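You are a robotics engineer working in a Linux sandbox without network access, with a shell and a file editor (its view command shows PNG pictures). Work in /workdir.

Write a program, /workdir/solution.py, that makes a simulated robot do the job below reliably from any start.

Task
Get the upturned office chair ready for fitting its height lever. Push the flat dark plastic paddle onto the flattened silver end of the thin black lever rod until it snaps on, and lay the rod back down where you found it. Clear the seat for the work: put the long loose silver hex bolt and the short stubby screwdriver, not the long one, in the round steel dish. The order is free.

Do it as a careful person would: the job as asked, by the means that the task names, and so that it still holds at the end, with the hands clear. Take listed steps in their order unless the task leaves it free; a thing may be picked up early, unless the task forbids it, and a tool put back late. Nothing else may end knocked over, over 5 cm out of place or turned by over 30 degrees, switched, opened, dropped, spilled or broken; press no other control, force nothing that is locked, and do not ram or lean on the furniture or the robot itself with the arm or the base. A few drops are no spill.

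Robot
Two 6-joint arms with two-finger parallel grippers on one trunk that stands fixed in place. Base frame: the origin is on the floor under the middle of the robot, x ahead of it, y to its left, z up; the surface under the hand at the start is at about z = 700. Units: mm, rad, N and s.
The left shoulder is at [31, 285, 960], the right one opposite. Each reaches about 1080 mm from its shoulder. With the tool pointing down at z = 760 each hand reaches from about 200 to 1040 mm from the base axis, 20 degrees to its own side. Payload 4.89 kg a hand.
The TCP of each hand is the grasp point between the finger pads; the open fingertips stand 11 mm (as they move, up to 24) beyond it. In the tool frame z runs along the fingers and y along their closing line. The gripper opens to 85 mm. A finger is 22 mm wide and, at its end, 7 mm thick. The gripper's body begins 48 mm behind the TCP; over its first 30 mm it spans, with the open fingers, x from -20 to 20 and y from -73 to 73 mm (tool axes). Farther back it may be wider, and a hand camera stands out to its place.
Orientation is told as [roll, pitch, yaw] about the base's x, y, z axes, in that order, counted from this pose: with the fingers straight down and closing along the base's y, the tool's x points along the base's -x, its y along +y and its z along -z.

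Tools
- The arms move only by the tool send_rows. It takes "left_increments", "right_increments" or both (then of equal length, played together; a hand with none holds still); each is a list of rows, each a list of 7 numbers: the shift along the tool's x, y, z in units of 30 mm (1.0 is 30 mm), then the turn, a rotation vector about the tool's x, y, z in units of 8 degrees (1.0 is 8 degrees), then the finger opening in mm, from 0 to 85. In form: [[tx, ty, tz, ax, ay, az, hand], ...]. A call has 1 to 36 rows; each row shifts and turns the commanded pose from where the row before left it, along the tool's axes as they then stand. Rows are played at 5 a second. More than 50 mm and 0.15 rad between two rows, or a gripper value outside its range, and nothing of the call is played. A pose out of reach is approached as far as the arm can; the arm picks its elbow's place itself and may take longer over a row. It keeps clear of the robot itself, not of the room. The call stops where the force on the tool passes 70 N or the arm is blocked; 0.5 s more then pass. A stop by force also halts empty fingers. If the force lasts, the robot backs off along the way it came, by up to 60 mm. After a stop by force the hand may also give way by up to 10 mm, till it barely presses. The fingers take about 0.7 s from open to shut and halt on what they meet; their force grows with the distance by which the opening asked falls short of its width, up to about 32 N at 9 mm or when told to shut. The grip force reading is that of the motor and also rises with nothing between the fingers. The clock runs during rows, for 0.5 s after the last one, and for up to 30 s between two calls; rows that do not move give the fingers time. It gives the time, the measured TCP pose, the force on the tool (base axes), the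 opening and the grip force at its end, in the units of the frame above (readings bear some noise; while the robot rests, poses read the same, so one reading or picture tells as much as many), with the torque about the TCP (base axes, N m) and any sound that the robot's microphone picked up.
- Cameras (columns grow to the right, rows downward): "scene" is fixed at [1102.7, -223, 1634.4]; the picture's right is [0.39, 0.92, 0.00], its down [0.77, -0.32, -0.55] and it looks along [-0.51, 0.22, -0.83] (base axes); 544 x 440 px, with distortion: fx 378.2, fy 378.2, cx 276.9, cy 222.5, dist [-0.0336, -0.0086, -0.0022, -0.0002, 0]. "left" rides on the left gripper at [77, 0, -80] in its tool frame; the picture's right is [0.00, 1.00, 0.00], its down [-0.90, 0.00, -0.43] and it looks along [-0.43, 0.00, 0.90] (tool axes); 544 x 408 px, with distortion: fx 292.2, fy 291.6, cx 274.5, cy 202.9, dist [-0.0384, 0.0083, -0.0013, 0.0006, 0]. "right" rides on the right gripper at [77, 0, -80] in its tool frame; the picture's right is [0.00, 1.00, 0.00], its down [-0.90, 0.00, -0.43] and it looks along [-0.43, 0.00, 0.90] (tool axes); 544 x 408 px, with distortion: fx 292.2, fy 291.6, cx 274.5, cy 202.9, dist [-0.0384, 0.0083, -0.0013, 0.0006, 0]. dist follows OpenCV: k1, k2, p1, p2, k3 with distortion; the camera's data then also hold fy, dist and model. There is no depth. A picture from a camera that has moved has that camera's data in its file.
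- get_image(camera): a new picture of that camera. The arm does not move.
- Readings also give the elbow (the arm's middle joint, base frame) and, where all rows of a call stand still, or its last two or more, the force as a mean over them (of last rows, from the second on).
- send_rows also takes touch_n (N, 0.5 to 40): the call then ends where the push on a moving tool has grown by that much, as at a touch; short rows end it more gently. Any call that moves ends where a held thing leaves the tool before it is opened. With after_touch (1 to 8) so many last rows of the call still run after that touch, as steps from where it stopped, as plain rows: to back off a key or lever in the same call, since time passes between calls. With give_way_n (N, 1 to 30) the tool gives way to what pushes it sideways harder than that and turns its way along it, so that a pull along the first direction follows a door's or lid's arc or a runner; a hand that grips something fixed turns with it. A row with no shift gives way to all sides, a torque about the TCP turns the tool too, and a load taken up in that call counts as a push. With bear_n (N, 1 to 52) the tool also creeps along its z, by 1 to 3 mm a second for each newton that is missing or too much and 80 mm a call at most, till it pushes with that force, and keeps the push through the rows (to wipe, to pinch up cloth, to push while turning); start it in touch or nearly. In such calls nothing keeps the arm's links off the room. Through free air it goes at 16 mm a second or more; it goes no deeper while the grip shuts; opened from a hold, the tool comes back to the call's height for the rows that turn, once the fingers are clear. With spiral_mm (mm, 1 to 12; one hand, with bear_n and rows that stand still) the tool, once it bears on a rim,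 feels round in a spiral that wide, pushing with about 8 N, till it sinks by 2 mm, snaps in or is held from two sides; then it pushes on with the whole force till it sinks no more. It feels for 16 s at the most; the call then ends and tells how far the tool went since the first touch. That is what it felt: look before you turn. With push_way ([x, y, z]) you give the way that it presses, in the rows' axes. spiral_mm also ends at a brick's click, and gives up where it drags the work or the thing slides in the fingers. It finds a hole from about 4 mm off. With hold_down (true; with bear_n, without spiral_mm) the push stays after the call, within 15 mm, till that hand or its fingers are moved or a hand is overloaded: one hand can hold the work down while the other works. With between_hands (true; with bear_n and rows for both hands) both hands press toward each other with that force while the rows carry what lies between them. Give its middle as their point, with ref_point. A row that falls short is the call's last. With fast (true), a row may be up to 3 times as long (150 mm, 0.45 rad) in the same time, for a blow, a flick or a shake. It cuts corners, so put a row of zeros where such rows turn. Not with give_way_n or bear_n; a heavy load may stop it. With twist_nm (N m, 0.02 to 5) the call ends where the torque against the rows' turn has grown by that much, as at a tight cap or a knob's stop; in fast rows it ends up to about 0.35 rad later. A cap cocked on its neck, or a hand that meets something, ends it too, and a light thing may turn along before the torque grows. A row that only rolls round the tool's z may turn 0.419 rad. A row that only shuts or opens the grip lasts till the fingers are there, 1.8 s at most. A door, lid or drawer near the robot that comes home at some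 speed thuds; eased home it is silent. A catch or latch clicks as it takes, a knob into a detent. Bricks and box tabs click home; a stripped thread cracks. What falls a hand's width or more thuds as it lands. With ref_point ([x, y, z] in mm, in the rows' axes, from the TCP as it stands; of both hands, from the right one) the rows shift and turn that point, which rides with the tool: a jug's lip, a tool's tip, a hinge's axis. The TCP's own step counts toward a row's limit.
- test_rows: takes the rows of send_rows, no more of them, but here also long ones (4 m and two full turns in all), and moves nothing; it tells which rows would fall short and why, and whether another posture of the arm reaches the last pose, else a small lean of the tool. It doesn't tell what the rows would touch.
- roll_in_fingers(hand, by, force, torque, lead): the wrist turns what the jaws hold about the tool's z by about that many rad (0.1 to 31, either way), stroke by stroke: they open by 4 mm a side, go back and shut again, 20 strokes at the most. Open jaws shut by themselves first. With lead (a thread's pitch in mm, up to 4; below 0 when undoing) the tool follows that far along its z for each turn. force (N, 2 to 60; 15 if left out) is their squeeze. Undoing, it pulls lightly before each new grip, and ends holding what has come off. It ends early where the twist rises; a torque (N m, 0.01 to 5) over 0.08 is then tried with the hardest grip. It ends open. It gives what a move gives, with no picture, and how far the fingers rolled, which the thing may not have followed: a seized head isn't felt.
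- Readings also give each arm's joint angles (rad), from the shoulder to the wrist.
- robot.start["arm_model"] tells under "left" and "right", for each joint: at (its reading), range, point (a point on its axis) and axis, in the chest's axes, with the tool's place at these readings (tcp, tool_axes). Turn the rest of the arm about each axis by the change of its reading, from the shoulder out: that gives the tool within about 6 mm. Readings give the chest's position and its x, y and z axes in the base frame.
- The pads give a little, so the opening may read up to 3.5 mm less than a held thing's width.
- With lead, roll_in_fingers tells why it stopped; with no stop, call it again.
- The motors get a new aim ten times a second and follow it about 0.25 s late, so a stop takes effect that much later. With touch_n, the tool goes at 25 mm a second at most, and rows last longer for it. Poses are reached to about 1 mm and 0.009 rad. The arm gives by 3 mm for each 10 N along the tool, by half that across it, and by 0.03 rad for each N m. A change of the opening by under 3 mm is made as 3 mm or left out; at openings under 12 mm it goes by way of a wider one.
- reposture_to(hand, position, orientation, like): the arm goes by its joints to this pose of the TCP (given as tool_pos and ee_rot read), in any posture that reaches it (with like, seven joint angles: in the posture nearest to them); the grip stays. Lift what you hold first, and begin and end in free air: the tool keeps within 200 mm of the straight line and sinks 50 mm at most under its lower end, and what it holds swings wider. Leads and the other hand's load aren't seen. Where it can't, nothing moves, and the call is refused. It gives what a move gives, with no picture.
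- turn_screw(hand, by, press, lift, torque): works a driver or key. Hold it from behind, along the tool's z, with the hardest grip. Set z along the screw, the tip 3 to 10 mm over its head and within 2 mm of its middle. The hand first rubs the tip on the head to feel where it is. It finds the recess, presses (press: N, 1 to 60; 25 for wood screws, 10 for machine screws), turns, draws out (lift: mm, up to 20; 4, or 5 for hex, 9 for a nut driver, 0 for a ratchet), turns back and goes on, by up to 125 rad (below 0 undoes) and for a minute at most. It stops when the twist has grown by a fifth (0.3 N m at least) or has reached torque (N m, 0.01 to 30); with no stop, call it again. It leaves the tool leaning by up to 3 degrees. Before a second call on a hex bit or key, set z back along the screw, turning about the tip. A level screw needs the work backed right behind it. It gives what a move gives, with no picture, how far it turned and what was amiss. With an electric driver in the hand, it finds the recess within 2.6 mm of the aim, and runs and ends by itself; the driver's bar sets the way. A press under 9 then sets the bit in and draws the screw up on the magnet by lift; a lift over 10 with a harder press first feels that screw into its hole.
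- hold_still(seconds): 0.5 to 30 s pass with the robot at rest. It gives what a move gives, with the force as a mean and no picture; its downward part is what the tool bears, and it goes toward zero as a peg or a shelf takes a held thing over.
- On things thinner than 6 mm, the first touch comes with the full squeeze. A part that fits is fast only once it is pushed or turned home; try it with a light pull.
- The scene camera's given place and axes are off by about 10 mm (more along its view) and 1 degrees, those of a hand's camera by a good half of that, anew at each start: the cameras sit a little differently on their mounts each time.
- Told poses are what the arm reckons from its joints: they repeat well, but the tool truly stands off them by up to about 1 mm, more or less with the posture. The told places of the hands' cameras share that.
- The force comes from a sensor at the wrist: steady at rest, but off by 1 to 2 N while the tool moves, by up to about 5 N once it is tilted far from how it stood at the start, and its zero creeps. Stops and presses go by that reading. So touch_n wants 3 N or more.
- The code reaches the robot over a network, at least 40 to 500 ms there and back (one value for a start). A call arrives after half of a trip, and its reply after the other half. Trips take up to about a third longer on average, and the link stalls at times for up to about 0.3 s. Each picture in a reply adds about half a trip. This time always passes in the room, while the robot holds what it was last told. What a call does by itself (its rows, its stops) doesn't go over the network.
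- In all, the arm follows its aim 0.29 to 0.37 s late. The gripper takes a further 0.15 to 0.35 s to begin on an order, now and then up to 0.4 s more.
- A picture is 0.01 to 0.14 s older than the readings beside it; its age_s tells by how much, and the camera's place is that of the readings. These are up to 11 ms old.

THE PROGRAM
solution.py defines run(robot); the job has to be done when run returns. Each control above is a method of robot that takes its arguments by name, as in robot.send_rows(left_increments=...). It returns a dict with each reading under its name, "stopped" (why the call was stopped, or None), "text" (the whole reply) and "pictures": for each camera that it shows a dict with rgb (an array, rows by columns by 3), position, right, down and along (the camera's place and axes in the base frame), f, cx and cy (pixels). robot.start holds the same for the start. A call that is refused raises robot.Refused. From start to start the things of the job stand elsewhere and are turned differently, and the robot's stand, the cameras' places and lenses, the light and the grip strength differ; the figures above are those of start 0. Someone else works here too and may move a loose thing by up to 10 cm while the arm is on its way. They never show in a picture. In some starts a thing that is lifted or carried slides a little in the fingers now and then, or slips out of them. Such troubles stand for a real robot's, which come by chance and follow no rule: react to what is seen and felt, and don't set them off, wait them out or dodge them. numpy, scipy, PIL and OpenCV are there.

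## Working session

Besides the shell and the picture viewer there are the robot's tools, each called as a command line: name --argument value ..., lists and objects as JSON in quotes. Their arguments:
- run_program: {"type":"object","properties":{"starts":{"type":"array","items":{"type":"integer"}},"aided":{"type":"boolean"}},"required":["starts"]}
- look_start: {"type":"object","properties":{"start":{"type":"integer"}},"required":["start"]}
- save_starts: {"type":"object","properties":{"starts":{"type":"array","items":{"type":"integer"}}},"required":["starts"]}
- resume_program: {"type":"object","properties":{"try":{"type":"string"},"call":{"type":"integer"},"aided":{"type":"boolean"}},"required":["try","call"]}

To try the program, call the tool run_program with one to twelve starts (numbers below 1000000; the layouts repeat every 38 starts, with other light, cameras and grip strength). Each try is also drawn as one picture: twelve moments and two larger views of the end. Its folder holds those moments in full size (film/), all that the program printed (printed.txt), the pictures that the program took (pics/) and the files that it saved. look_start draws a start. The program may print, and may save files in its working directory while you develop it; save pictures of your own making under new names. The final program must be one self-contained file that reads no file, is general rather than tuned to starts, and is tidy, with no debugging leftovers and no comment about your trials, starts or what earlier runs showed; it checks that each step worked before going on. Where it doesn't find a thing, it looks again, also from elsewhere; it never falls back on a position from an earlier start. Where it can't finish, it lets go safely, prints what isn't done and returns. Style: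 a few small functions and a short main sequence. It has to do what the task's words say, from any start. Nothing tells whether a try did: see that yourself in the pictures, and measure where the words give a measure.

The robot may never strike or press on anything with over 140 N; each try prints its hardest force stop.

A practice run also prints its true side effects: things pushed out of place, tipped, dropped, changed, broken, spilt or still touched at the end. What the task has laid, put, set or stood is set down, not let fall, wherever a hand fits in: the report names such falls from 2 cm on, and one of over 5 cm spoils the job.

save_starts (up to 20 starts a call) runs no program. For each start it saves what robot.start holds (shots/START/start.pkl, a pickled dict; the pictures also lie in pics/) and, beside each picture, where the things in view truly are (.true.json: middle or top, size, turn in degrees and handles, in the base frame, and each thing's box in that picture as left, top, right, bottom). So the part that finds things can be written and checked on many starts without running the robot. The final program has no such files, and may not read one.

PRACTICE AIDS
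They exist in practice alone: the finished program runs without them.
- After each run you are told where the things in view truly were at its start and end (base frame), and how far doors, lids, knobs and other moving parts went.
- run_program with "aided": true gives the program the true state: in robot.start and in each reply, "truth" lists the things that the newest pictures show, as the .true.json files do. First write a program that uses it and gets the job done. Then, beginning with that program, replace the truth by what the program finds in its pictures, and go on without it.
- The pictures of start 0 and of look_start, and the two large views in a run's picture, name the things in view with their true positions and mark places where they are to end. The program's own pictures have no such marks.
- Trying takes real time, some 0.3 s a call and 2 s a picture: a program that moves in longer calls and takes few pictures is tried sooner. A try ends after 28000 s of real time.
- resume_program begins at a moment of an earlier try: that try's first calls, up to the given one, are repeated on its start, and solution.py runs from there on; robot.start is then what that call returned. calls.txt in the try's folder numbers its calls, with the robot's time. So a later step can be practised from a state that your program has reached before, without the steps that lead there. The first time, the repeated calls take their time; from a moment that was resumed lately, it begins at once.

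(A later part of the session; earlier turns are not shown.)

```bash
cd /workdir; cat src/d_room.py src/e_body.py
```

```text
# ---------------------------------------------------------------- the room's obstacles

def row_of_balls(first, last, height, radius, across=0.):
    count = int((last - first) / radius / 1.3) + 2
    return [(x, across, height, radius) for x in np.linspace(first, last, count)]


SHAPES = {name: np.array(balls, float) for name, balls in {
    'bolt': row_of_balls(-16, 24, 6, 5) + [(-24, 0, 9, 9)],
    'stubby': row_of_balls(-33, -3, 16, 15) + row_of_balls(12, 43, 16, 5),
    'rod': row_of_balls(-130, 132, 8, 4.5) + [(52, 0, 10, 9.5)],
    'paddle': [ball for across in (-16, 0, 16) for ball in row_of_balls(-32, 32 - abs(across), 7, 6.5, across)],
}.items()}
SHAPES['lever'] = np.r_[SHAPES['rod'], SHAPES['paddle'] + [FITTED, 0, 0, 0]]


def placed(balls, place):
    return np.c_[place.world(balls[:, :3]), balls[:, 3]]


def corner(a, b):
    """The distance from a solid, given how far a point is outside it in two square directions."""
    return np.hypot(np.maximum(a, 0), np.maximum(b, 0)) + np.minimum(np.maximum(a, b), 0)


def off_seat(chair, points):
    """How far outside the seat's outline points are, seen from above."""
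    u, v = np.moveaxis(np.abs(chair.local(points)[..., :2] - SEAT_MIDDLE), -1, 0)
    return corner(u - 105, v - 162) - 100


def off_mechanism(chair, points):
    """The distance from the tilt mechanism, its knob and the gas lift."""
    u, v, z = np.moveaxis(chair.local(points), -1, 0)
    return np.minimum.reduce([
        corner(corner(np.abs(u) - 89, np.abs(np.abs(v - 5) - 100) - 15), z - 7),
        corner(corner(np.abs(u) - 56, np.abs(v - 5) - 100), z - 14),
        corner(corner(np.abs(u) - 48, np.abs(v + 8) - 66), z - 46),
        corner(np.hypot(u, v - 85) - 33, z - 130),
        np.hypot(u, v) - np.where(z < 190, 17, 28)])


def off_chair(chair, points, give):
    """The distance from the chair. Its five legs can swing round, so they count as a solid cone."""
    radius, z = np.hypot(points[..., 0] - chair.x, points[..., 1] - chair.y), points[..., 2] - chair.z
    legs = corner(radius - 325, np.maximum(0.97 * (340 + 0.245 * np.minimum(radius, 300) - z), z - 505))
    return np.minimum.reduce([corner(off_seat(chair, points), z + give), off_mechanism(chair, points), legs])


def off_dish(dish, points):
    """The distance from the dish's flaring wall."""
    radius, z = np.hypot(points[..., 0] - dish.x, points[..., 1] - dish.y), points[..., 2] - dish.z
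    share = np.clip((z - 14) / 26, 0, 1)
    return np.hypot(radius - 65 - 8 * share, z - 14 - 26 * share) - 3


def off_trunk(points):
    return corner(points[..., 0] - 160, points[..., 2] - 810)


def between(balls, others):
    """For each row of balls, the least gap to the other balls."""
    a, b = balls[..., :3], others[..., :3]
    squares = dot(a, a)[..., None] - 2 * a @ np.swapaxes(b, -1, -2) + dot(b, b)[..., None, :]
    return (np.sqrt(np.maximum(squares, 0)) - balls[..., 3:] - others[..., None, :, 3]).min((-1, -2))


class Room:
    """Where the chair and the loose things were last seen."""

    def __init__(self):
        self.chair, self.things = None, {}

    def clearance(self, balls, floor=BENCH, give=0., ignore=None):
        """For each row of balls, the least gap to anything known; bench and seat count as lower by give."""
        points = balls[..., :3]
        distances = [points[..., 2] - floor + give, off_trunk(points)]
        if self.chair:
            distances.append(off_chair(self.chair, points, give))
        if 'dish' in self.things:
            distances.append(off_dish(self.things['dish'], points))
        gaps = [(np.minimum.reduce(distances) - balls[..., 3]).min(-1)]
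        gaps += [between(balls, placed(SHAPES[name], place)) for name, place in self.things.items()
                 if name in SHAPES and name != ignore]
        return np.minimum.reduce(gaps)

    def levels(self, points):
        """The height of the surface under each point."""
        from_dish = np.linalg.norm(points[..., :2] - self.things.get('dish', (np.inf, np.inf))[:2], axis=-1)
        return np.where(off_seat(self.chair, points) < 0, SEAT, np.where(from_dish < 70, DISH_FLOOR, BENCH))

    def may_bear(self, name, points):
        """Whether a thing's middle could rest at these points."""
        if name == 'dish':
            return off_seat(self.chair, points) > 0
        free = (self.levels(points) == points[..., 2]) & (off_mechanism(self.chair, points + 8 * UP) > 3)
        for key, place in self.things.items():
            if key == 'dish':
                free &= off_dish(place, points + 8 * UP) > 7
            elif key != name and name in FOR_THE_DISH:
                free &= between(np.insert(points, 3, 0, -1)[..., None, :], placed(SHAPES[key], place)) > 5
        return free

    def screens(self):
        """Balls that fill the upright parts of the chair, which hide what lies behind them."""
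        if not self.chair:
            return np.zeros((0, 4))
        balls = [(0, 0, z, 20 if z < 200 else 30) for z in range(50, 420, 20)]
        balls += [(0, 85, z, 33) for z in range(20, 110, 20)]
        balls += [(u, v, 20, 30) for u in (-18, 18) for v in range(-66, 50, 22)]
        return placed(np.array(balls, float), self.chair)


# ---------------------------------------------------------------- moving the hands

CAMERA = np.array([77., 0., -80.])      # in the tool frame
NO_LOAD = np.zeros((0, 4))
STRETCHED = 0.3                         # the least bend of an elbow
EMPTY = 1.5                             # fingers closer than this hold nothing
CLUTTER = BENCH + 35                    # small things on the bench stay below this height


def other(hand):
    return HANDS[hand == 'left']


def tool_axes(yaw, lean=0.):
    """Fingers down, then leaning away from the camera's side; at no yaw the camera is toward the robot."""
    return turn('z', yaw) @ turn('y', -np.asarray(lean, float)) @ DOWN


def effort(a, b):
    """How many rows of a move lie between postures."""
    change = np.abs(b - a)
    return np.maximum(np.linalg.norm(change[..., :3], axis=-1) / 32,
                      (np.linalg.norm(change[..., 3:6], axis=-1) * 1.2 + change[..., 6]) / 0.12)


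def spread_along(corners, density=1.):
    """Postures at even steps along straight lines, without the first."""
    return np.concatenate([np.linspace(a, b, int(effort(a, b) * density) + 2)[1:]
                           for a, b in zip(corners, corners[1:])])


class Body:
    """The robot, with what it holds and what it knows of the room."""

    def __init__(self, robot):
        self.robot, self.now, self.room = robot, robot.start, Room()
        self.arms = {hand: Arm(hand, robot.start) for hand in HANDS}
        self.aim = {hand: self.pose(hand) for hand in HANDS}
        self.opening = {hand: 85. for hand in HANDS}
        self.held = {hand: None for hand in HANDS}      # the grasp on what each hand holds
        self.refuge = {}                                # where each hand lays its load down after a mishap
        self.found = {}                                 # where things were first picked up
        self.misses = Counter()                         # grasps that failed, by thing
        self.laid = set()                               # the things that were set down, not dropped
        self.mount = {hand: np.zeros(6) for hand in HANDS}
        self.random = np.random.default_rng(0)

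    def pose(self, hand):
        axes = Rotation.from_euler('xyz', self.now[hand + '_ee_rot']).as_matrix() @ DOWN
        return np.array(self.now[hand + '_tool_pos'], float), axes

    def posture(self, hand):
        return self.arms[hand].postures(*self.pose(hand))[0]

    def gap(self, hand):
        return self.now[hand + '_finger_gap']

    def bears(self, hand):
        return bool(self.held[hand]) and self.gap(hand) > EMPTY

    def balls(self, hand, postures, gap=None, load=None):
        """The links' balls, the balls of the palm, the fingers and their load, and the elbow's bend."""
        axes, links, bend = self.arms[hand].unfold(postures)
        fingers = finger_balls(self.gap(hand) if gap is None else gap)
        if load is None:
            load = self.held[hand].load if self.held[hand] else NO_LOAD
        own = np.concatenate([PALM_BALLS, fingers, load])
        return links, carried(own, postures[:, :3], axes), bend

    def clearance(self, hand, postures, gap=None, load=None, alone=False, floor=BENCH, **fingers):
        """How much room the arm has in each posture; below zero where it would touch or cannot reach."""
        links, own, bend = self.balls(hand, postures, gap, load)
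        palm, rest = np.split(own, [len(PALM_BALLS)], 1)
        gaps = [self.room.clearance(links[:, 6:], floor) - 4, self.room.clearance(palm, floor) - 4,
                self.room.clearance(rest, floor, **fingers), between(own, links[:, :15]) - 10,
                np.where(bend > STRETCHED, 1000., -1000.)]
        if not alone:
            neighbour = np.concatenate(self.balls(other(hand), self.posture(other(hand))[None])[:2], 1)[0]
            gaps.append(between(np.concatenate([links, own], 1), neighbour) - 15)
        return np.minimum.reduce(gaps)

    def call(self, tool, **arguments):
        try:
            self.now = getattr(self.robot, tool)(**arguments)
        except self.robot.Refused as refusal:
            self.aim = {hand: self.pose(hand) for hand in HANDS}
            raise Trouble(f'the robot refused a call: {refusal}') from refusal
        for hand in HANDS:
            if np.linalg.norm(self.aim[hand][0] - self.pose(hand)[0]) > 2.5:
                self.aim[hand] = self.pose(hand)
        return self.now

    def rows(self, hand, tcps, axes, step=45.):
        """Rows that lead the tool through these poses, each with the pose at which it ends."""
        rows, (before, stance) = [], self.aim[hand]
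        for tcp, frame in zip(tcps, axes):
            spin = Rotation.from_matrix(stance.T @ frame).as_rotvec()
            count = int(max(np.linalg.norm(tcp - before) / step, np.linalg.norm(spin) / 0.14)) + 1
            shift, small_turn = (tcp - before) / count, Rotation.from_rotvec(spin / count).as_matrix()
            for _ in range(count):
                row = np.r_[shift @ stance / 30, np.degrees(spin / count) / 8, self.opening[hand]]
                before, stance = before + shift, stance @ small_turn
                rows.append((row.tolist(), (before, stance)))
        return rows

    def play(self, hand, tcps, axes, step=45., **options):
        """Send the tool through these poses; tell why it stopped, if it did."""
        rows = self.rows(hand, tcps, axes, step)
        for first in range(0, len(rows), 36):
            batch, poses = zip(*rows[first:first + 36])
            self.aim[hand] = poses[-1]
            reply = self.call('send_rows', **{hand + '_increments': list(batch)}, **options)
            if reply['stopped'] or 'out of reach' in reply['text']:
                self.aim[hand] = self.pose(hand)
                return reply['stopped'] or 'out of reach'
        return None

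    def slide(self, hand, tcp, axes=None, step=15., **options):
        """Move the tool in a straight line; tell why it stopped, if it did."""
        return self.play(hand, [tcp], [self.aim[hand][1] if axes is None else axes], step, **options)

    def set_fingers(self, hand, opening):
        self.opening[hand] = float(opening)
        self.play(hand, *([part] * 3 for part in self.aim[hand]))

    def route(self, hand, goal):
        """The corners of a clear way to a posture, or None."""
        start = self.posture(hand)
        own = self.balls(hand, np.array([start, goal]))[1]
        needed = min(12, *self.clearance(hand, np.array([start, goal])) - 2)
        floor = min(CLUTTER, np.min(own[..., 2] - own[..., 3]) - needed - 8)

        def is_clear(corners):
            return all(self.clearance(hand, spread_along(corners, density), floor=floor).min() >= max(needed, -30)
                       for density in (0.25, 1.5))

        if is_clear([start, goal]):
            return [start, goal]
        for boldness in (1, 1.5, 2):
            shares = np.sort(self.random.uniform(-0.3, 1.3, (600, 2, 1)), 1).clip(0, 1)
            aside = self.random.uniform([-260, -200, -60, -.5, -.5, 0, -.6], [60, 200, 200, .5, .5, 0, .6], (600, 2, 7))
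            aside[:300, 1] = aside[:300, 0]
            vias = start + shares * (goal - start) + self.random.uniform(0.1, boldness, (600, 1, 1)) * aside
            vias = vias[self.clearance(hand, vias.reshape(-1, 7), floor=floor).reshape(-1, 2).min(1) > needed]
            lengths = effort(start, vias[:, 0]) + effort(vias[:, 0], vias[:, 1]) + effort(vias[:, 1], goal)
            for pair in vias[np.argsort(lengths)[:120]]:
                if is_clear([start, *pair, goal]):
                    return [start, *pair, goal]
        return None

    def go(self, hand, goal, corners=None):
        """Take the hand to a posture by a clear way."""
        corners = corners or self.route(hand, goal)
        if corners is None:
            raise Trouble(f'no clear way for the {hand} hand')
        path = spread_along(corners, 1.6 if self.held[hand] else 1)
        stopped = self.play(hand, path[:, :3], self.arms[hand].unfold(path)[0])
        if stopped or np.linalg.norm(self.pose(hand)[0] - goal[:3]) > 8:
            raise Trouble(f'the {hand} hand did not arrive: {stopped}')

    def park(self, hand):
        """Draw the hand back to its own side, high above the bench."""
        arm = self.arms[hand]
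        goal = arm.postures(arm.base + [320, -40 * arm.side, 220], DOWN)[0]
        if effort(self.posture(hand), goal) > 1:
            self.go(hand, goal)

    def look(self, camera):
        """A new picture, with the robot's own parts and the chair's uprights masked out."""
        picture = self.robot.get_image(camera=camera)['pictures'][camera]
        blockers = [self.room.screens()]
        for hand in HANDS:
            links, own, _ = self.balls(hand, self.posture(hand)[None])
            blockers += [links[0], own[0] + [0, 0, 0, 2]]
        return View(picture, self.mount.get(camera, np.zeros(6)), np.concatenate(blockers))

    def viewpoints(self, hand, target, distance, slant=0., bearing=None):
        """Postures that show the target from about this distance, slant and bearing, with their costs."""
        yaws, slants, ranges = grid(range(-180, 180, 15), range(-60, 61, 10), (distance, 0.8 * distance))
        axes = tool_axes(yaws, slants - 18)
        sight = tool_axes(yaws, slants)[:, :, 2]
        postures = self.arms[hand].postures(target - ranges[:, None] * sight - axes @ CAMERA, axes)
        costs = np.abs(np.abs(slants) - slant) + 0.2 * (distance - ranges) + 0.4 * effort(self.posture(hand), postures)
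        if bearing is not None:
            costs += 0.5 * np.abs(wrap(yaws - bearing))
        clear = self.clearance(hand, postures, floor=CLUTTER, alone=True) > 15
        if self.room.chair:
            rays = target - np.linspace(30, distance, 12)[:, None, None] * sight
            costs += 40 * (off_mechanism(self.room.chair, rays).min(0) < 15)
        return postures[clear], costs[clear]

    def look_at(self, target, distance, hands=HANDS, **wishes):
        """Take a picture of a spot with the hand that gets the best view of it; None if neither can."""
        options = [(cost, hand, posture) for hand in hands
                   for posture, cost in zip(*self.viewpoints(hand, np.asarray(target, float), distance, **wishes))]
        for _, hand, posture in sorted(options, key=lambda option: option[0])[:6]:
            if self.reach(hand, posture):
                return self.look(hand)
        return None

    def reach(self, hand, goal):
        """Go to a posture, having parked the other hand unless it holds something; False if no way leads there."""
        if not self.held[other(hand)]:
            self.park(other(hand))
        corners = self.route(hand, goal) if self.clearance(hand, goal[None])[0] > 0 else None
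        if corners:
            self.go(hand, goal, corners)
        return bool(corners)

    def reach_pose(self, hand, tcp, axes):
        return self.reach(hand, self.arms[hand].postures(tcp, axes)[0])
```

```bash
cd /workdir; cat src/g_grasp.py
```

```text
# ---------------------------------------------------------------- picking up and setting down

Hold = namedtuple('Hold', 'along up width opening heading cost')
Hold.__doc__ = """Where on a thing the pads close, its width there, the opening that clears it, and the way across."""
HOLDS = {'bolt': [Hold(1, 6.7, 10, 28, 0, 0), Hold(-8, 7.3, 10, 28, 0, 8), Hold(11, 6, 10, 28, 0, 8),
                  Hold(1, 6.7, 10, 20, 0, 12), Hold(0, 6, 58, 76, 90, 30), Hold(0, 6, 58, 70, 90, 40)],
         'stubby': [Hold(-20, 15, 32, 52, 0, 0), Hold(-14, 15, 32, 43, 0, 12), Hold(27, 13, 5, 21, 0, 25)],
         'rod': [Hold(-20, 7.2, 8, 30, 0, 0)],
         'paddle': [Hold(-12, 7, 46, 66, 0, 0)]}
HOLDS['lever'] = HOLDS['rod']
TIP_GAP = 1.5       # between the fingertips and the surface under them
TOUCH = 6.          # the push that counts as a touch
GIVE = 30.          # leaves the surface under the fingers out of their clearance


class Grasp(namedtuple('Grasp', 'name hand hold tcp axes skew hover cost')):
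    """The tool's pose in a thing's own frame. The closing fingers turn the thing by skew."""

    def tool(self, place):
        """The tool's pose on the thing as it lies at a place."""
        pivot = np.array([self.hold.along, 0, 0])
        spin = turn('z', place.yaw + self.skew)
        return place.world(pivot) + (self.tcp - pivot) @ spin.T, spin @ self.axes

    @property
    def load(self):
        """The thing's balls in the tool frame."""
        balls = SHAPES[self.name]
        return np.c_[(balls[:, :3] - self.tcp) @ self.axes, balls[:, 3]]


def pad_poses(hold, flips, leans, rolls):
    """Tool poses in a thing's frame that set the pads as low as they can go, and how far they then reach past it."""
    axes = turn('z', hold.heading + flips) @ turn('x', rolls) @ tool_axes(0, leans)
    slope = np.abs(axes[:, 2])
    aside = 7 * np.minimum(slope[:, 0] / 0.5, 1)
    contact = np.max([finger_reach(gap) - (hold.up - TIP_GAP - (11 - aside) * slope[:, 0] - (gap / 2 + 7) * slope[:, 1])
                      / slope[:, 2] for gap in (hold.width, hold.opening)], 0)
    pad = np.stack([-np.sign(axes[:, 2, 0]) * aside, 0 * aside, contact], -1)
    return [hold.along, 0, hold.up] - np.einsum('nij,nj->ni', axes, pad), axes, finger_reach(hold.width) - contact


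def tightness(clearance):
    """The cost of having only this much room."""
    return np.where(clearance > 0, 4 * np.maximum(14 - clearance, 0), np.inf)


def grasps(body, name, place, leans=range(-70, 71, 5), rolls=range(-30, 31, 10), skews=range(-48, 49, 12)):
    """The ways to take a thing that lies at a place, best first."""
    found = []
    for hand, hold, skew in itertools.product(HANDS, HOLDS[name], skews):
        if hold.heading and skew:
            continue
        hold = hold._replace(opening=hold.opening + 0.3 * abs(skew),
                             cost=hold.cost + body.random.uniform(0, 12 * body.misses[name]))
        flips, lean, roll = grid((0, 180), leans, rolls)
        tcps, axes, depth = pad_poses(hold, flips, lean, roll)
        points, frames = Grasp(name, hand, hold, tcps, axes, skew, 0, 0).tool(place)
        postures = body.arms[hand].postures(points, frames)
        usable = np.flatnonzero((depth > 2) & (body.arms[hand].unfold(postures)[2] > STRETCHED))

        def room(back, up=0):
            moved = body.arms[hand].postures((points - back * frames[:, :, 2] + up * UP)[usable], frames[usable])
            return body.clearance(hand, moved, hold.opening, NO_LOAD, alone=True, give=GIVE, ignore=name)

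        if len(usable):
            near = np.minimum.reduce([room(0), room(0, 25), room(20), room(45)])
            hovers = np.where(np.minimum(room(70), room(90)) > 10, 90, 45)
            costs = (0.4 * np.abs(lean) + np.abs(roll) + 6 * np.maximum(0.7 * hold.up - depth, 0)
                     + 0.15 * effort(body.posture(hand), postures))[usable]
            turning = abs(skew) * (0.6 + abs(skew) / 80) * np.sqrt(hold.width / 10)
            crossing = 0.04 * max(place.y * body.arms[hand].side, 0)
            costs += hold.cost + turning + crossing + tightness(near) + 0.1 * (90 - hovers)
            found += [Grasp(name, hand, hold, tcps[i], axes[i], skew, hover, cost)
                      for i, hover, cost in zip(usable, hovers, costs) if np.isfinite(cost)]
    return sorted(found, key=lambda grasp: grasp.cost)


def require(body, grasp, condition, complaint):
    """Give a grasp up, and count it as missed, unless the condition holds."""
    if not condition:
        body.misses[grasp.name] += 1
        raise Trouble(f'the {grasp.name} {complaint}')


def check_hold(body, grasp):
    """The fingers must stand as far apart as the thing, held as meant, keeps them."""
    require(body, grasp, -3.5 < body.gap(grasp.hand) - grasp.hold.width < 2.5, 'does not sit between the fingers')


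def still_lies(view, name, place):
    """False if a view from well above does not show a thing at its place."""
    seen = search([view], name, place.point, 6, 1.5, place.yaw + np.linspace(-6, 6, 5))
    return seen.score > 0.75 * LOOKS[name].sure or unit(view.eye - place.point)[2] < 0.7


def hover(body, grasp, place):
    """Bring the open hand before a thing."""
    tcp, axes = grasp.tool(place)
    require(body, grasp, body.reach_pose(grasp.hand, tcp - grasp.hover * axes[:, 2], axes), 'is out of reach')


def grip(body, grasp, place):
    """From the hover, feel the fingers down round a thing and shut them."""
    hand, (tcp, axes) = grasp.hand, grasp.tool(place)
    body.set_fingers(hand, grasp.hold.opening)
    if body.slide(hand, tcp - 20 * axes[:, 2], axes, touch_n=TOUCH) or body.slide(hand, tcp, step=2.5, touch_n=TOUCH):
        require(body, grasp, np.linalg.norm(body.pose(hand)[0] - tcp) < 4, 'does not let the fingers by')
        body.slide(hand, body.pose(hand)[0] + TIP_GAP * UP)
    body.set_fingers(hand, 0)
    check_hold(body, grasp)
    body.held[hand], body.refuge[hand] = grasp, body.room.things.pop(grasp.name)
    body.laid.discard(grasp.name)


def pick_up(body, grasp):
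    """Hover over a thing, see that it still lies there, grip it and lift it."""
    name, hand, place = grasp.name, grasp.hand, body.room.things[grasp.name]
    hover(body, grasp, place)
    require(body, grasp, body.misses[name] > 1 or still_lies(body.look(hand), name, place), 'has moved')
    grip(body, grasp, place)
    body.found.setdefault(name, place)
    body.slide(hand, body.aim[hand][0] + 20 * UP, step=6.)
    check_hold(body, grasp)


def under_load(body, hand):
    """The place that lies under what a hand holds."""
    grasp, (tcp, axes) = body.held[hand], body.pose(hand)
    heading = axes @ grasp.axes.T
    middle, yaw = tcp - heading @ grasp.tcp, np.degrees(np.arctan2(heading[1, 0], heading[0, 0]))
    return Place(*middle[:2], float(body.room.levels(middle)), yaw)


def let_go(body, hand):
    """Open the fingers a little, draw them back the way they point, and open them wide."""
    grasp, (tcp, axes) = body.held[hand], body.pose(hand)
    if grasp:
        body.room.things[grasp.name], body.held[hand] = under_load(body, hand), None
    body.set_fingers(hand, min(max(body.gap(hand) + 14, body.opening[hand]), 85))
    ways = np.array([-70 * axes[:, 2], 70 * UP, -45 * axes[:, 2], 45 * UP, 25 * UP])
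    steps = (tcp + np.multiply.outer(ways, [0.3, 0.6, 1]).swapaxes(1, 2)).reshape(-1, 3)
    postures = body.arms[hand].postures(steps, np.tile(axes, (len(steps), 1, 1)))
    room = body.clearance(hand, postures, give=GIVE, ignore=grasp and grasp.name).reshape(-1, 3).min(1)
    body.slide(hand, tcp + ways[np.argmax(np.minimum(room, 6))], step=8.)
    if body.clearance(hand, body.posture(hand)[None], 85.)[0] > 3:
        body.set_fingers(hand, 85)


def set_down(body, hand, tcp):
    """Lower what the hand holds and let go where it touches; if that is not at about this pose, lift it again."""
    start = body.aim[hand][0]
    touched = (body.slide(hand, tcp + 14 * UP, step=5., touch_n=TOUCH)
               or body.slide(hand, tcp - 8 * UP, step=1.5, touch_n=TOUCH / 1.5))
    if not body.bears(hand):
        raise Trouble(f'the {body.held[hand].name} has slipped out of the fingers')
    if not touched or body.pose(hand)[0][2] > tcp[2] + 20:
        body.slide(hand, start, step=8.)
        return False
    body.slide(hand, body.pose(hand)[0] + 0.8 * UP)
    body.laid.add(body.held[hand].name)
    let_go(body, hand)
    return True


def lay(body, hand, place):
    """Lay what the hand holds at a place that is free."""
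    name, (tcp, axes) = body.held[hand].name, body.held[hand].tool(place)
    free = body.room.levels(place.point) == place.z and body.room.clearance(placed(SHAPES[name], place), give=GIVE) > 0
    if not (free and body.reach_pose(hand, tcp + 22 * UP, axes) and set_down(body, hand, tcp)):
        raise Trouble(f'the {name} cannot be laid down there')
```

```bash
cd /workdir; cat src/h_task.py
```

```text
# ---------------------------------------------------------------- clearing the seat

OVER_DISH = 42.     # how far above the dish's floor a thing clears the rim


def berth(body, grasp):
    """The best tool pose for setting a gripped thing down in the dish, or None."""
    dish, arm = body.room.things['dish'], body.arms[grasp.hand]
    yaws, easing, along, across = grid(range(-180, 180, 15), (0, .3, .6, 1), (-10, 0, 10), (0, -16, 16, -32, 32))
    slope = np.cross(grasp.axes[:, 2], -UP)
    frames = turn('z', yaws) @ Rotation.from_rotvec(np.outer(easing, slope)).as_matrix() @ grasp.axes
    balls = carried(np.r_[grasp.load, finger_balls(grasp.hold.width)], np.zeros((len(yaws), 3)), frames)
    middle = frames @ (([0, 0, grasp.hold.up] - grasp.tcp) @ grasp.axes)
    tcps = dish.point + np.einsum('nij,nj->ni', turn('z', yaws), np.c_[along, across, 0 * yaws]) - middle
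    tcps[:, 2] = DISH_FLOOR - (balls[..., 2] - balls[..., 3]).min(1)
    drop = tcps[:, 2] + middle[:, 2] - DISH_FLOOR - grasp.hold.up
    room = np.minimum.reduce([body.clearance(grasp.hand, arm.postures(tcps + up * UP, frames), grasp.hold.width + 14,
                                             grasp.load, alone=True, give=GIVE, ignore=grasp.name)
                              for up in (0, 25, OVER_DISH)])
    empty = all(dish.apart(body.room.things.get(name, (0, 0))) > 70 for name in FOR_THE_DISH)
    costs = (tightness(room) + np.where(drop < 13, 3 * np.maximum(drop, 0), np.inf) + empty * 0.8 * (32 - np.abs(across))
             + 0.3 * effort(body.posture(grasp.hand), arm.postures(tcps, frames)))
    best = np.argmin(costs)
    return (tcps[best], frames[best]) if np.isfinite(costs[best]) else None


def find_dish(body):
    """Where the dish stands now. What lies in it moves with it."""
    things = body.room.things
    before, dish = things.get('dish'), find(body, 'dish')
    for name, place in things.items():
        if before and place.z == DISH_FLOOR:
            things[name] = place._replace(x=place.x + dish.x - before.x, y=place.y + dish.y - before.y)
    return dish


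def carry_to_dish(body, name, place):
    """Take a thing to the dish and set it down there."""
    grasp = next((grasp for grasp in grasps(body, name, place)[:60] if berth(body, grasp)), None)
    if grasp is None:
        raise Trouble(f'no hand can take the {name} to the dish')
    hand, confirmed = grasp.hand, False
    pick_up(body, grasp)
    for _ in range(4):
        dish, pose = body.room.things['dish'], berth(body, grasp)
        if pose is None or not body.reach_pose(hand, pose[0] + OVER_DISH * UP, pose[1]):
            raise Trouble(f'no clear way to the dish with the {name}')
        seen = sight(body.room, [body.look(hand)], 'dish', dish.point, 120)
        in_place = confirmed or (seen.score > 0.4 * LOOKS['dish'].sure and seen.apart(dish) < 10)
        if in_place and set_down(body, hand, pose[0]):
            return
        confirmed = find_dish(body).apart(dish) < 8
    raise Trouble(f'the {name} does not come to rest in the dish')


def into_dish(body, name):
    """See to it that a loose thing lies in the dish. One that has fallen into it is set down again."""
    find_dish(body)
    if (place := find(body, name)).z != DISH_FLOOR or name not in body.laid:
        carry_to_dish(body, name, place)
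        if find(body, name).z != DISH_FLOOR:
            raise Trouble(f'the {name} is not in the dish')


# ---------------------------------------------------------------- fitting the paddle

ROD_TIP = np.array([-136., 0., 2.6])        # on the rod as it lies, sloping down to its blade
ROD_SLOPE = 2.3
MOUTH = np.array([38.5, 0., 7.])            # of the paddle's socket
SOCKET = 41.                                # how deep the blade goes in
WAITING = -25.                              # the depth at which the paddle waits before the tip
PUSHES = (22., 25., 28.)


def fitting_pose(grasp, site, depth=0.):
    """A hand's pose with the rod level and its tip at the site, or with the paddle pushed so deep onto it."""
    if grasp.name == 'rod':
        level = turn('y', ROD_SLOPE)
        tcp, axes = level @ (grasp.tcp - ROD_TIP), level @ grasp.axes
    else:
        tcp, axes = grasp.tcp - MOUTH + [depth, 0, 0], grasp.axes
    return site.world(tcp), turn('z', site.yaw) @ axes


def fitting_sites(home):
    """Places for the rod's tip above the clutter and near the rod's own place, with their costs."""
    along, across, up, swing = grid((30, 70), (-60, 0, 60), (45, 70), (0, -20, 20, -45, 45, -70, 70))
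    sites = [Place(*point, home.yaw + yaw) for point, yaw in zip(home.world(np.c_[along, across, up]), swing)]
    return sites, 0.05 * (along + across) + 0.3 * (up + np.abs(swing))


def stances(body, grasp, poses, load=NO_LOAD):
    """The balls of an arm at these tool poses, and the room that it has there with what it holds."""
    postures = body.arms[grasp.hand].postures(*map(np.array, zip(*poses)))
    links, own, _ = body.balls(grasp.hand, postures, grasp.hold.opening, load)
    room = body.clearance(grasp.hand, postures, grasp.hold.opening, grasp.load, alone=True, ignore=grasp.name)
    return np.concatenate([links, own], 1), room


def plan_fitting(body, rod, paddle):
    """A grasp for the rod, one for the paddle, and a site over the bench at which both arms have room."""
    sites, site_costs = fitting_sites(body.found.get('rod', rod))
    holders, pushers = [], []
    for grasp in grasps(body, 'rod', rod, range(-30, 31, 10), [0], [0]):
        poses = [fitting_pose(grasp, site) for site in sites]
        holders.append((grasp, *stances(body, grasp, poses), stances(body, grasp, poses, grasp.load)[0]))
    for grasp in grasps(body, 'paddle', paddle, range(-30, 31, 10), [0], [0]):
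        tcp, axes = grasp.tool(paddle)
        pushing, room = stances(body, grasp, [fitting_pose(grasp, site, SOCKET) for site in sites])
        room = np.minimum(room, stances(body, grasp, [fitting_pose(grasp, site, WAITING) for site in sites])[1])
        picking = stances(body, grasp, [(tcp - back * axes[:, 2], axes) for back in (0, grasp.hover)])[0]
        pushers.append((grasp, pushing, room, np.concatenate(picking)))
    best, plan = np.inf, None
    for (first, holding, room, loaded), (second, pushing, other_room, picking) in itertools.product(holders, pushers):
        costs = first.cost + second.cost + site_costs + tightness(np.minimum(room, other_room))
        if first.hand != second.hand and costs.min() < best:
            costs += tightness(np.minimum(between(holding, pushing), between(loaded, picking)) - 15)
            if costs.min() < best:
                best, plan = costs.min(), (first, second, sites[costs.argmin()])
    if plan is None:
        raise Trouble('there is no room to fit the paddle')
    return plan


def depth_on_blade(rod, paddle):
    """How deep the blade sits in the paddle as they lie; None if they lie apart."""
    depth, aside, _ = rod.local(paddle.world(MOUTH)) - ROD_TIP
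    return depth if 5 < depth < SOCKET + 10 and abs(aside) < 8 and abs(wrap(paddle.yaw - rod.yaw)) < 12 else None


def bring(body, grasp, site):
    """Pick up the rod or the paddle and hold it ready at the site."""
    pick_up(body, grasp)
    require(body, grasp, body.reach_pose(grasp.hand, *fitting_pose(grasp, site, WAITING)), 'cannot be brought there')


def push_home(body, grasp, site, start):
    """Feel the paddle onto the blade from a depth on, and push it home; tell whether it was heard to snap."""
    hand, way = grasp.hand, turn('z', site.yaw)[:, 0]
    mouth_on_tip = fitting_pose(grasp, site)[0]
    body.slide(hand, *fitting_pose(grasp, site, start), step=6., touch_n=TOUCH)
    body.slide(hand, mouth_on_tip + (SOCKET + 10) * way, step=1.8, touch_n=TOUCH / 1.5)
    for push in PUSHES:
        depth = (body.pose(hand)[0] - mouth_on_tip) @ way
        lost = not all(map(body.bears, HANDS))
        if 'snap' in body.now['text'] or lost or depth > SOCKET + 8 or (push > PUSHES[0] and depth < 15):
            break
        body.slide(hand, body.pose(hand)[0] - 2 * way)
        body.play(hand, *([part] * 10 for part in body.aim[hand]),
                  bear_n=push, spiral_mm=4, push_way=(way @ body.aim[hand][1]).tolist())
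        body.aim = {hand: body.pose(hand) for hand in HANDS}
    return 'snap' in body.now['text']


def holds_fast(body, hand, way):
    """Ease off the push, then try the joint with a light pull."""
    for _ in range(12):
        body.slide(hand, body.aim[hand][0] - 1.2 * way)
        pull = (np.array(body.now[hand + '_force']) - body.now[other(hand) + '_force']) @ way / 2
        if 'pop' in body.now['text']:
            return False
        if pull > 4:
            body.slide(hand, body.aim[hand][0] + 2.4 * way)
            return True
    return False


def draw_off(body, grasp, site):
    """Draw the paddle off the blade. If the rod has left its hand it may hang in the paddle, which then stays here."""
    hand, way = grasp.hand, turn('z', site.yaw)[:, 0]
    if not body.bears(other(hand)):
        body.refuge[hand] = under_load(body, hand)
    else:
        tcp = body.pose(hand)[0]
        body.slide(hand, tcp + way * dot(fitting_pose(grasp, site, WAITING)[0] - tcp, way), step=3.)


def fit_paddle(body):
    """Hold the rod in one hand and push the paddle onto it with the other; tell which hand keeps the lever."""
    paddle, rod = find(body, 'paddle'), find(body, 'rod')
    first, second, site = plan_fitting(body, rod, paddle)
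    bring(body, first, site)
    body.refuge[first.hand] = under_load(body, first.hand)
    if depth := depth_on_blade(rod, paddle):
        on_rod = Place(*site.world([depth, 0, 0] - MOUTH), site.yaw)
        hover(body, second, on_rod)
        grip(body, second, on_rod)
    else:
        bring(body, second, site)
    check_hold(body, first)
    snapped = push_home(body, second, site, depth or -8)
    if not holds_fast(body, second.hand, turn('z', site.yaw)[:, 0]):
        draw_off(body, second, site)
        raise Trouble('the paddle did not go on')
    let_go(body, second.hand)
    del body.room.things['paddle']
    body.park(second.hand)
    if not (snapped or depth):
        raise Trouble('the paddle was not heard to snap on')
    body.held[first.hand] = first._replace(name='lever')
    return first.hand


def take_home(body, lever, home):
    """Move the lever from where it lies to the rod's own place."""
    for grasp in grasps(body, 'lever', lever, rolls=[0], skews=[0]):
        there = body.arms[grasp.hand].postures(*grasp.tool(home))
        if body.clearance(grasp.hand, there, grasp.hold.opening, alone=True, give=GIVE, ignore='lever') > 0:
            pick_up(body, grasp)
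            return lay(body, grasp.hand, home)
    raise Trouble('no hand can take the lever to its place')


def lies_at(place, home):
    return place.apart(home) < 15 and abs(wrap(place.yaw - home.yaw)) < 8


def make_lever(body):
    """See to it that the paddle is on the rod, and that the rod lies where it was found."""
    if 'lever' not in body.room.things:
        lay(body, fit_paddle(body), body.found['rod'])
    if not lies_at(lever := find(body, 'lever'), home := body.found['rod']):
        take_home(body, lever, home)
        if not lies_at(find(body, 'lever'), home):
            raise Trouble('the lever does not lie where the rod was found')


# ---------------------------------------------------------------- the job

TRIES = 10


def empty_hand(body, hand):
    """Lay a hand's load down at its refuge, or beside that, or else on whatever is under it; open the fingers."""
    for aside in (0, -60, 60):
        if body.bears(hand):
            refuge = body.refuge[hand]
            with contextlib.suppress(Trouble):
                lay(body, hand, Place(*refuge.world([0, aside, 0]), refuge.yaw))
    if body.bears(hand):
        body.slide(hand, np.r_[body.pose(hand)[0][:2], BENCH], step=3., touch_n=TOUCH)
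    if body.opening[hand] < 85:
        let_go(body, hand)


def recover(body):
    """After a mishap: let things come to rest, and empty the hands, the one that bears the rod last."""
    body.call('hold_still', seconds=1.)
    for hand in sorted(HANDS, key=lambda hand: body.bears(hand) and 1 + (body.held[hand].name == 'rod')):
        empty_hand(body, hand)


def attempt(body, step, *arguments):
    """Try a step once; tell what went wrong, if anything."""
    try:
        step(body, *arguments)
    except Trouble as trouble:
        print(f'Trouble: {trouble}.')
        with contextlib.suppress(Trouble):
            recover(body)
        return trouble
    return None


def persist(body, step, *arguments):
    """Try a step until it works; tell whether it did."""
    searches = 0
    for _ in range(TRIES):
        trouble = attempt(body, step, *arguments)
        searches += isinstance(trouble, Missing)
        if trouble is None or searches > 1:
            break
    return trouble is None


def run(robot):
    body = Body(robot)
    jobs = {'the bolt in the dish': (into_dish, 'bolt'), 'the stubby screwdriver in the dish': (into_dish, 'stubby'),
            'the paddle on the rod, and the rod in its place': (make_lever,)}
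    undone = list(jobs)
    if persist(body, survey):
        for _ in range(2):
            undone = [job for job in jobs if not persist(body, *jobs[job])]
    for hand in HANDS:
        attempt(body, Body.park, hand)
    print('Not done: ' + '; '.join(undone) if undone else 'Done.')
```

```bash
cd /workdir; cat src/f_find.py; cat dev/fakelib.py; cat dev/mc.py dev/mc2.py dev/t15.py; cat dev/build.sh
```

```text
# ---------------------------------------------------------------- finding things

def find_chair(body):
    """Draw both hands back and look ahead for the chair, whose legs reach out over the bench."""
    views = []
    for height, yaw in ((1150, 10), (1250, -10)):
        for hand, arm in body.arms.items():
            body.go(hand, arm.postures([430, -230 * arm.side, height], tool_axes(yaw * arm.side, 35))[0])
        views += [body.look(hand) for hand in HANDS]
        chair = locate(views, 'chair', [1000, 0, SEAT], 500)
        if chair.score > LOOKS['chair'].sure:
            body.room.chair = chair
            return
    raise Trouble('the chair is not to be seen')


def calibrate(body, hand):
    """Learn how a hand's camera sits on its mount, from views of the bench before the chair."""
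    chair = body.room.chair
    way = unit((body.arms[hand].base - chair.point) * [1, 1, 0])
    ahead = np.degrees(np.arctan2(-way[1], -way[0]))
    for aside in (0, -160, 160):
        spot = np.r_[chair.point[:2], BENCH] + 500 * way + aside * body.arms[hand].side * np.cross(UP, way)
        views = [body.look_at(spot, distance, [hand], slant=slant, bearing=ahead + yaw)
                 for distance, slant, yaw in ((420, 10, 0), (260, 20, -60), (260, 20, 60), (230, 40, 0))]
        body.mount[hand], spots = fit_mount([view.picture for view in views if view], spot)
        if spots > 100:
            return
    raise Trouble(f'the {hand} camera shows too little of the bench')


def sight(room, views, name, centre, radius):
    """The likeliest place of a thing within a radius of a spot, on the surface at that spot's height."""
    return locate(views, name, centre, radius, functools.partial(room.may_bear, name))


def note(room, view, name, centre, radius):
    """Note where a wide view seems to show a thing whose place is not known."""
    if name not in room.things and (place := sight(room, [view], name, centre, radius)).score > LOOKS[name].sure:
        room.things[name] = place


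def survey(body):
    """Find the chair, set up the cameras and take stock of the seat."""
    find_chair(body)
    for hand in HANDS:
        calibrate(body, hand)
    views = [view for spot in seat_spots(body.room.chair)[:2] if (view := body.look_at(spot, 300))]
    if views:
        body.room.chair = locate(views, 'chair', body.room.chair.point, 40)
    for view, name in itertools.product(views, FOR_THE_DISH):
        note(body.room, view, name, body.room.chair.world([*SEAT_MIDDLE, 0]), 280)


def seat_spots(chair):
    """The seat's quarters, the nearer ones first."""
    spots = chair.world([(*(SEAT_MIDDLE + (ahead * 80, way * 120)), 0) for ahead in SIDES for way in SIDES])
    return sorted(spots, key=lambda spot: (spot - chair.point) @ unit(chair.point * [1, 1, 0]))


def search_spots(room, name):
    """Where to look for a thing, the likeliest spots first."""
    bench = [np.array([x, y, BENCH]) for x in (550, 750, 380) for y in (-130, 230, -380, 450)]
    spots = [spot for spot in bench if off_seat(room.chair, spot) > 40]
    if name in FOR_THE_DISH:
        spots = seat_spots(room.chair) + spots
    if last := room.things.get(name):
        spots = [np.array([last.x, last.y, level]) for level in {last.z, BENCH} - {DISH_FLOOR}] + spots
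    if name in FOR_THE_DISH and 'dish' in room.things:
        spots.append(np.array([*room.things['dish'][:2], DISH_FLOOR]))
    return sorted(spots, key=lambda spot: last.apart(spot) if last else 0)


def look_closely(body, name):
    """Prove a thing's noted place by a close look, following it if it has moved; else forget the place."""
    looks, guess = LOOKS[name], body.room.things.pop(name)
    for more in (0, 15, 0):
        views = [view for slant in looks.slants
                 if (view := body.look_at(guess.point, looks.distance, slant=slant + more))]
        place = sight(body.room, views, name, guess.point, 130) if views else guess._replace(score=0)
        if place.score > looks.sure and place.apart(guess) < 40:
            body.room.things[name] = place
            return place
        if place.score < 0.8 * looks.sure:
            return None
        guess = place
    return None


def find(body, name):
    """Where a thing lies now. Looks where it was last seen, then everywhere, then again from other angles."""
    spots = search_spots(body.room, name)
    if name in body.room.things and (place := look_closely(body, name)):
        return place
    for slant, spot in itertools.product((15, 35), spots):
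        if view := body.look_at(spot, {BENCH: 400, SEAT: 300, DISH_FLOOR: 220}[spot[2]], slant=slant):
            for wanted in dict.fromkeys(['dish', name] if spot[2] == BENCH else [name]):
                note(body.room, view, wanted, spot, 260)
        if name in body.room.things and (place := look_closely(body, name)):
            return place
    raise Missing(f'the {name} is not to be seen')
"""kinematic stand-in with true perception, for planning checks"""
exec(open('/workdir/dev/data.py').read())
class Fake:
    Refused=RuntimeError
    def __init__(s,st):
        s.start=st; s.now={k:v for k,v in st.items() if k not in('pictures',)}; s.n=0; s.rows=0; s.body=None; s.worst=99
    def hold_still(s,**k): return s.now
    def send_rows(s,**k):
        s.n+=1; s.now=dict(s.now); s.now['stopped']=None; s.now['text']=''
        for h in HANDS:
            rows=k.get(h+'_increments')
            if not rows: continue
            p=np.array(s.now[h+'_tool_pos'],float); R=Rotation.from_euler('xyz',s.now[h+'_ee_rot']).as_matrix()@DOWN
            for r in rows:
                r=np.array(r); assert np.linalg.norm(r[:3])*30<=50 and np.radians(np.linalg.norm(r[3:6])*8)<=0.15
                p=p+R@r[:3]*30; R=R@Rotation.from_rotvec(r[3:6]*8,degrees=True).as_matrix(); s.rows+=1
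            s.now[h+'_tool_pos']=p; s.now[h+'_ee_rot']=Rotation.from_matrix(R@DOWN.T).as_euler('xyz')
            if rows[-1][6]>0: s.now[h+'_finger_gap']=rows[-1][6]
            else: s.now[h+'_finger_gap']=s.width[h]
        return s.now
def simulate(s,moved=None,verbose=True):
    st=start_of(s); f=Fake(st); f.width={}; b=Body(f); T={n:true_place(s,n)._replace(score=1) for n in NAMES}
    if moved: T.update(moved)
    G=globals(); notes=[]
    b.look=lambda cam:True
    G['sight']=lambda room,view,name,c,r:T[name]; G['still_lies']=lambda *a:True
    orig=G.setdefault('_orig',{k:G[k] for k in('pick_up','set_down','plan_fitting')})
    def pk(body,g):
        f.width[g.hand]=g.hold.width; z=g.axes[:,2]
        notes.append(f'{g.name}:{g.hand[0]} tilt{np.degrees(np.arccos(-z[2])):.0f} roll{np.degrees(np.arcsin(g.axes[2,1])):.0f} sk{g.skew} hd{g.hold.heading} hv{g.hover} c{g.cost:.0f}')
        orig['pick_up'](body,g)
    def sd(body,hand,tcp):
        n=body.held[hand].name; body.laid.add(n); body.slide(hand,tcp); let_go(body,hand); T[n]=body.room.things[n]._replace(score=1); return True
    def pf(body,r,p):
        a,c,site=orig['plan_fitting'](body,r,p); notes.append('site'+str(np.r_[r.local(site.point),site.yaw-r.yaw].round())); return a,c,site
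    def ph(body,g,site,d): body.slide(g.hand,*fitting_pose(g,site,SOCKET)); return True
    G.update(pick_up=pk,set_down=sd,plan_fitting=pf,push_home=ph,holds_fast=lambda *a:True)
    for hand, arm in b.arms.items(): b.go(hand, arm.postures([430, -230 * arm.side, 1150], tool_axes(10 * arm.side, 35))[0])
    b.room.chair=true_chair(s); b.room.things=dict(T); t0=time.time()
    for step,a in ((into_dish,['bolt']),(into_dish,['stubby']),(make_lever,[])):
        try: step(b,*a)
        except Trouble as e:
            notes.append('FAIL '+str(e))
            try: recover(b)
            except Trouble as e: notes.append('FAIL2 '+str(e))
    try:
        for h in HANDS: b.park(h)
    except Trouble as e: notes.append('FAIL '+str(e))
    if verbose: print(s,' | '.join(notes),f'{f.n}c {f.rows}r {time.time()-t0:.0f}s',flush=True)
    return notes

def setup(s):
    st=start_of(s); f=Fake(st); f.width={}; b=Body(f); T={n:true_place(s,n)._replace(score=1) for n in NAMES}
    for hand, arm in b.arms.items(): b.go(hand, arm.postures([430, -230 * arm.side, 1150], tool_axes(10 * arm.side, 35))[0])
    b.room.chair=true_chair(s); b.room.things=dict(T); return b,T
def desc(g): return f'{g.name}:{g.hand[0]} tilt{np.degrees(np.arccos(-g.axes[2,2])):.0f} roll{np.degrees(np.arcsin(g.axes[2,1])):.0f} camz{g.axes[2,0]:.2f} sk{g.skew} hd{g.hold.heading} hv{g.hover} c{g.cost:.0f}'
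exec(open('/workdir/dev/fakelib.py').read())
rng=np.random.default_rng(int(sys.argv[1])); mode=sys.argv[2]; reps=int(sys.argv[3]); res=[]
for s in range(int(sys.argv[1])%2,38,2):
    b,T=setup(s); chair=b.room.chair
    for name in FOR_THE_DISH:
        line=[]
        for k in range(reps):
            b.room.things=dict(T); b.room.chair=chair
            while True:
                p=T[name]
                if mode=='nom': p=p._replace(x=p.x+rng.normal(0,1),y=p.y+rng.normal(0,1),yaw=p.yaw+rng.normal(0,2)); break
                r=rng.uniform(40,100); a=rng.uniform(0,2*np.pi)
                p=p._replace(x=p.x+r*np.cos(a),y=p.y+r*np.sin(a),yaw=p.yaw+(rng.uniform(-10,10) if mode=='move' else rng.uniform(-180,180)))
                balls=placed(SHAPES[name],p)
                if (off_seat(chair,balls[:,:3])<-25).all() and b.room.clearance(balls[None],give=GIVE,ignore=name)[0]>2: break
            b.room.chair=chair._replace(x=chair.x+rng.normal(0,2),y=chair.y+rng.normal(0,2),yaw=chair.yaw+rng.normal(0,.5))
            b.room.things[name]=p
            gs=grasps(b,name,p); g=next((g for g in gs[:60] if berth(b,g)),None)
            res.append((s,name,tuple(p),len(gs),g and g.cost,g and desc(g)))
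            line.append('--' if not gs else 'B' if g is None else f'{g.cost:.0f}')
        if any(l in('--','B') or int(l)>70 for l in line): print(s,name,' '.join(line),flush=True)
pickle.dump(res,open(f'/tmp/mc_{mode}_{sys.argv[1]}.pkl','wb'))
print(mode,'fail',np.mean([r[4] is None for r in res]),'cost>70',np.mean([r[4] is not None and r[4]>70 for r in res]))
exec(open('/workdir/dev/fakelib.py').read())
np.set_printoptions(precision=0,suppress=True,linewidth=200)
for f in sorted(glob.glob('/tmp/mc_move_*.pkl')):
    for s,name,p,n,c,d in pickle.load(open(f,'rb')):
        if c is None or c>80:
            p=Place(*p); ch=true_chair(s); print(s,name,np.array(p[:4]),'dist',np.hypot(p.x-31,abs(p.y)-285).round(),'local',ch.local(p.point)[:2],'lyaw',wrap(p.yaw-ch.yaw).round(),d)
exec(open('/workdir/dev/fakelib.py').read())
np.set_printoptions(precision=1,suppress=True,linewidth=200)
b,T=setup(15)
b.room.chair=Place(1105.2,113.3,770,15.1); bolt=Place(1021.3,113.3,770,-109.2); b.room.things['bolt']=bolt; del b.room.things['stubby']
for hand in HANDS:
 for hold,skew in ((HOLDS['bolt'][4],0),(HOLDS['bolt'][0],-36),(HOLDS['bolt'][0],-48),(HOLDS['bolt'][0],0)):
  hold=hold._replace(opening=hold.opening+0.3*abs(skew))
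  flips,lean,roll=grid((0,180),range(-60,61,5),range(-40,41,10))
  tcps,axes,depth=pad_poses(hold,flips,lean,roll)
  pts,fr=Grasp('bolt',hand,hold,tcps,axes,skew,0,0).tool(bolt)
  P=b.arms[hand].postures(pts,fr); links,own,bend=b.balls(hand,P,hold.opening,NO_LOAD); palm,rest=np.split(own,[4],1)
  c=np.c_[b.room.clearance(links[:,6:])-12,b.room.clearance(palm)-4,b.room.clearance(rest,give=GIVE,ignore='bolt'),between(own,links[:,:15])-10]
  ok=np.flatnonzero((bend>0.1)&(depth>0)); ok=ok[np.argsort(-c[ok].min(1))][:5]
  print(hand,hold.heading,skew)
  for i in ok: print('   ',flips[i],lean[i],roll[i],'depth',depth[i].round(1),'bend',bend[i].round(2),c[i])
#!/bin/bash
cd /workdir; if [ "$1" = dbg ]; then cat src/*.py $2 dev/debug.py > solution.py; else cat src/*.py > solution.py; fi; python3 -m py_compile solution.py; rm -rf __pycache__; wc -l solution.py
```

```bash
cd /workdir; ls runs | tail -15; ls runs/021_start106 runs/021_start106/film; grep -n "" runs/021_start106/calls.txt | sed -n '55,66p'; grep -n "" runs/021_start108/calls.txt | sed -n '36,46p'
```

```text
020_start12
020_start3
020_start9
021_start100
021_start101
021_start102
021_start103
021_start104
021_start105
021_start106
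021_start107
021_start108
021_start109
021_start110
021_start111
runs/021_start106:
calls.txt
film
film.png
log.txt
pics
printed.txt
solution.py
views.pkl

runs/021_start106/film:
00_0s.png
01_31s.png
02_74s.png
03_102s.png
04_127s.png
05_165s.png
06_224s.png
07_282s.png
08_350s.png
09_439s.png
10_574s.png
11_692s.png
55:55 140.3 s send_rows
56:56 140.6 s get_image
57:57 148.3 s send_rows
58:58 155.9 s send_rows
59:59 156.2 s get_image
60:60 157.9 s send_rows
61:61 158.2 s get_image
62:62 160.6 s hold_still
63:63 165.1 s send_rows
64:64 165.3 s get_image
65:65 170.0 s send_rows
66:66 170.3 s get_image
36:36 82.1 s get_image
37:37 83.7 s send_rows
38:38 83.8 s get_image
39:39 86.5 s send_rows
40:40 86.6 s get_image
41:41 88.4 s send_rows
42:42 88.5 s get_image
43:43 90.7 s hold_still
44:44 93.6 s send_rows
45:45 93.7 s get_image
46:46 97.0 s send_rows
```

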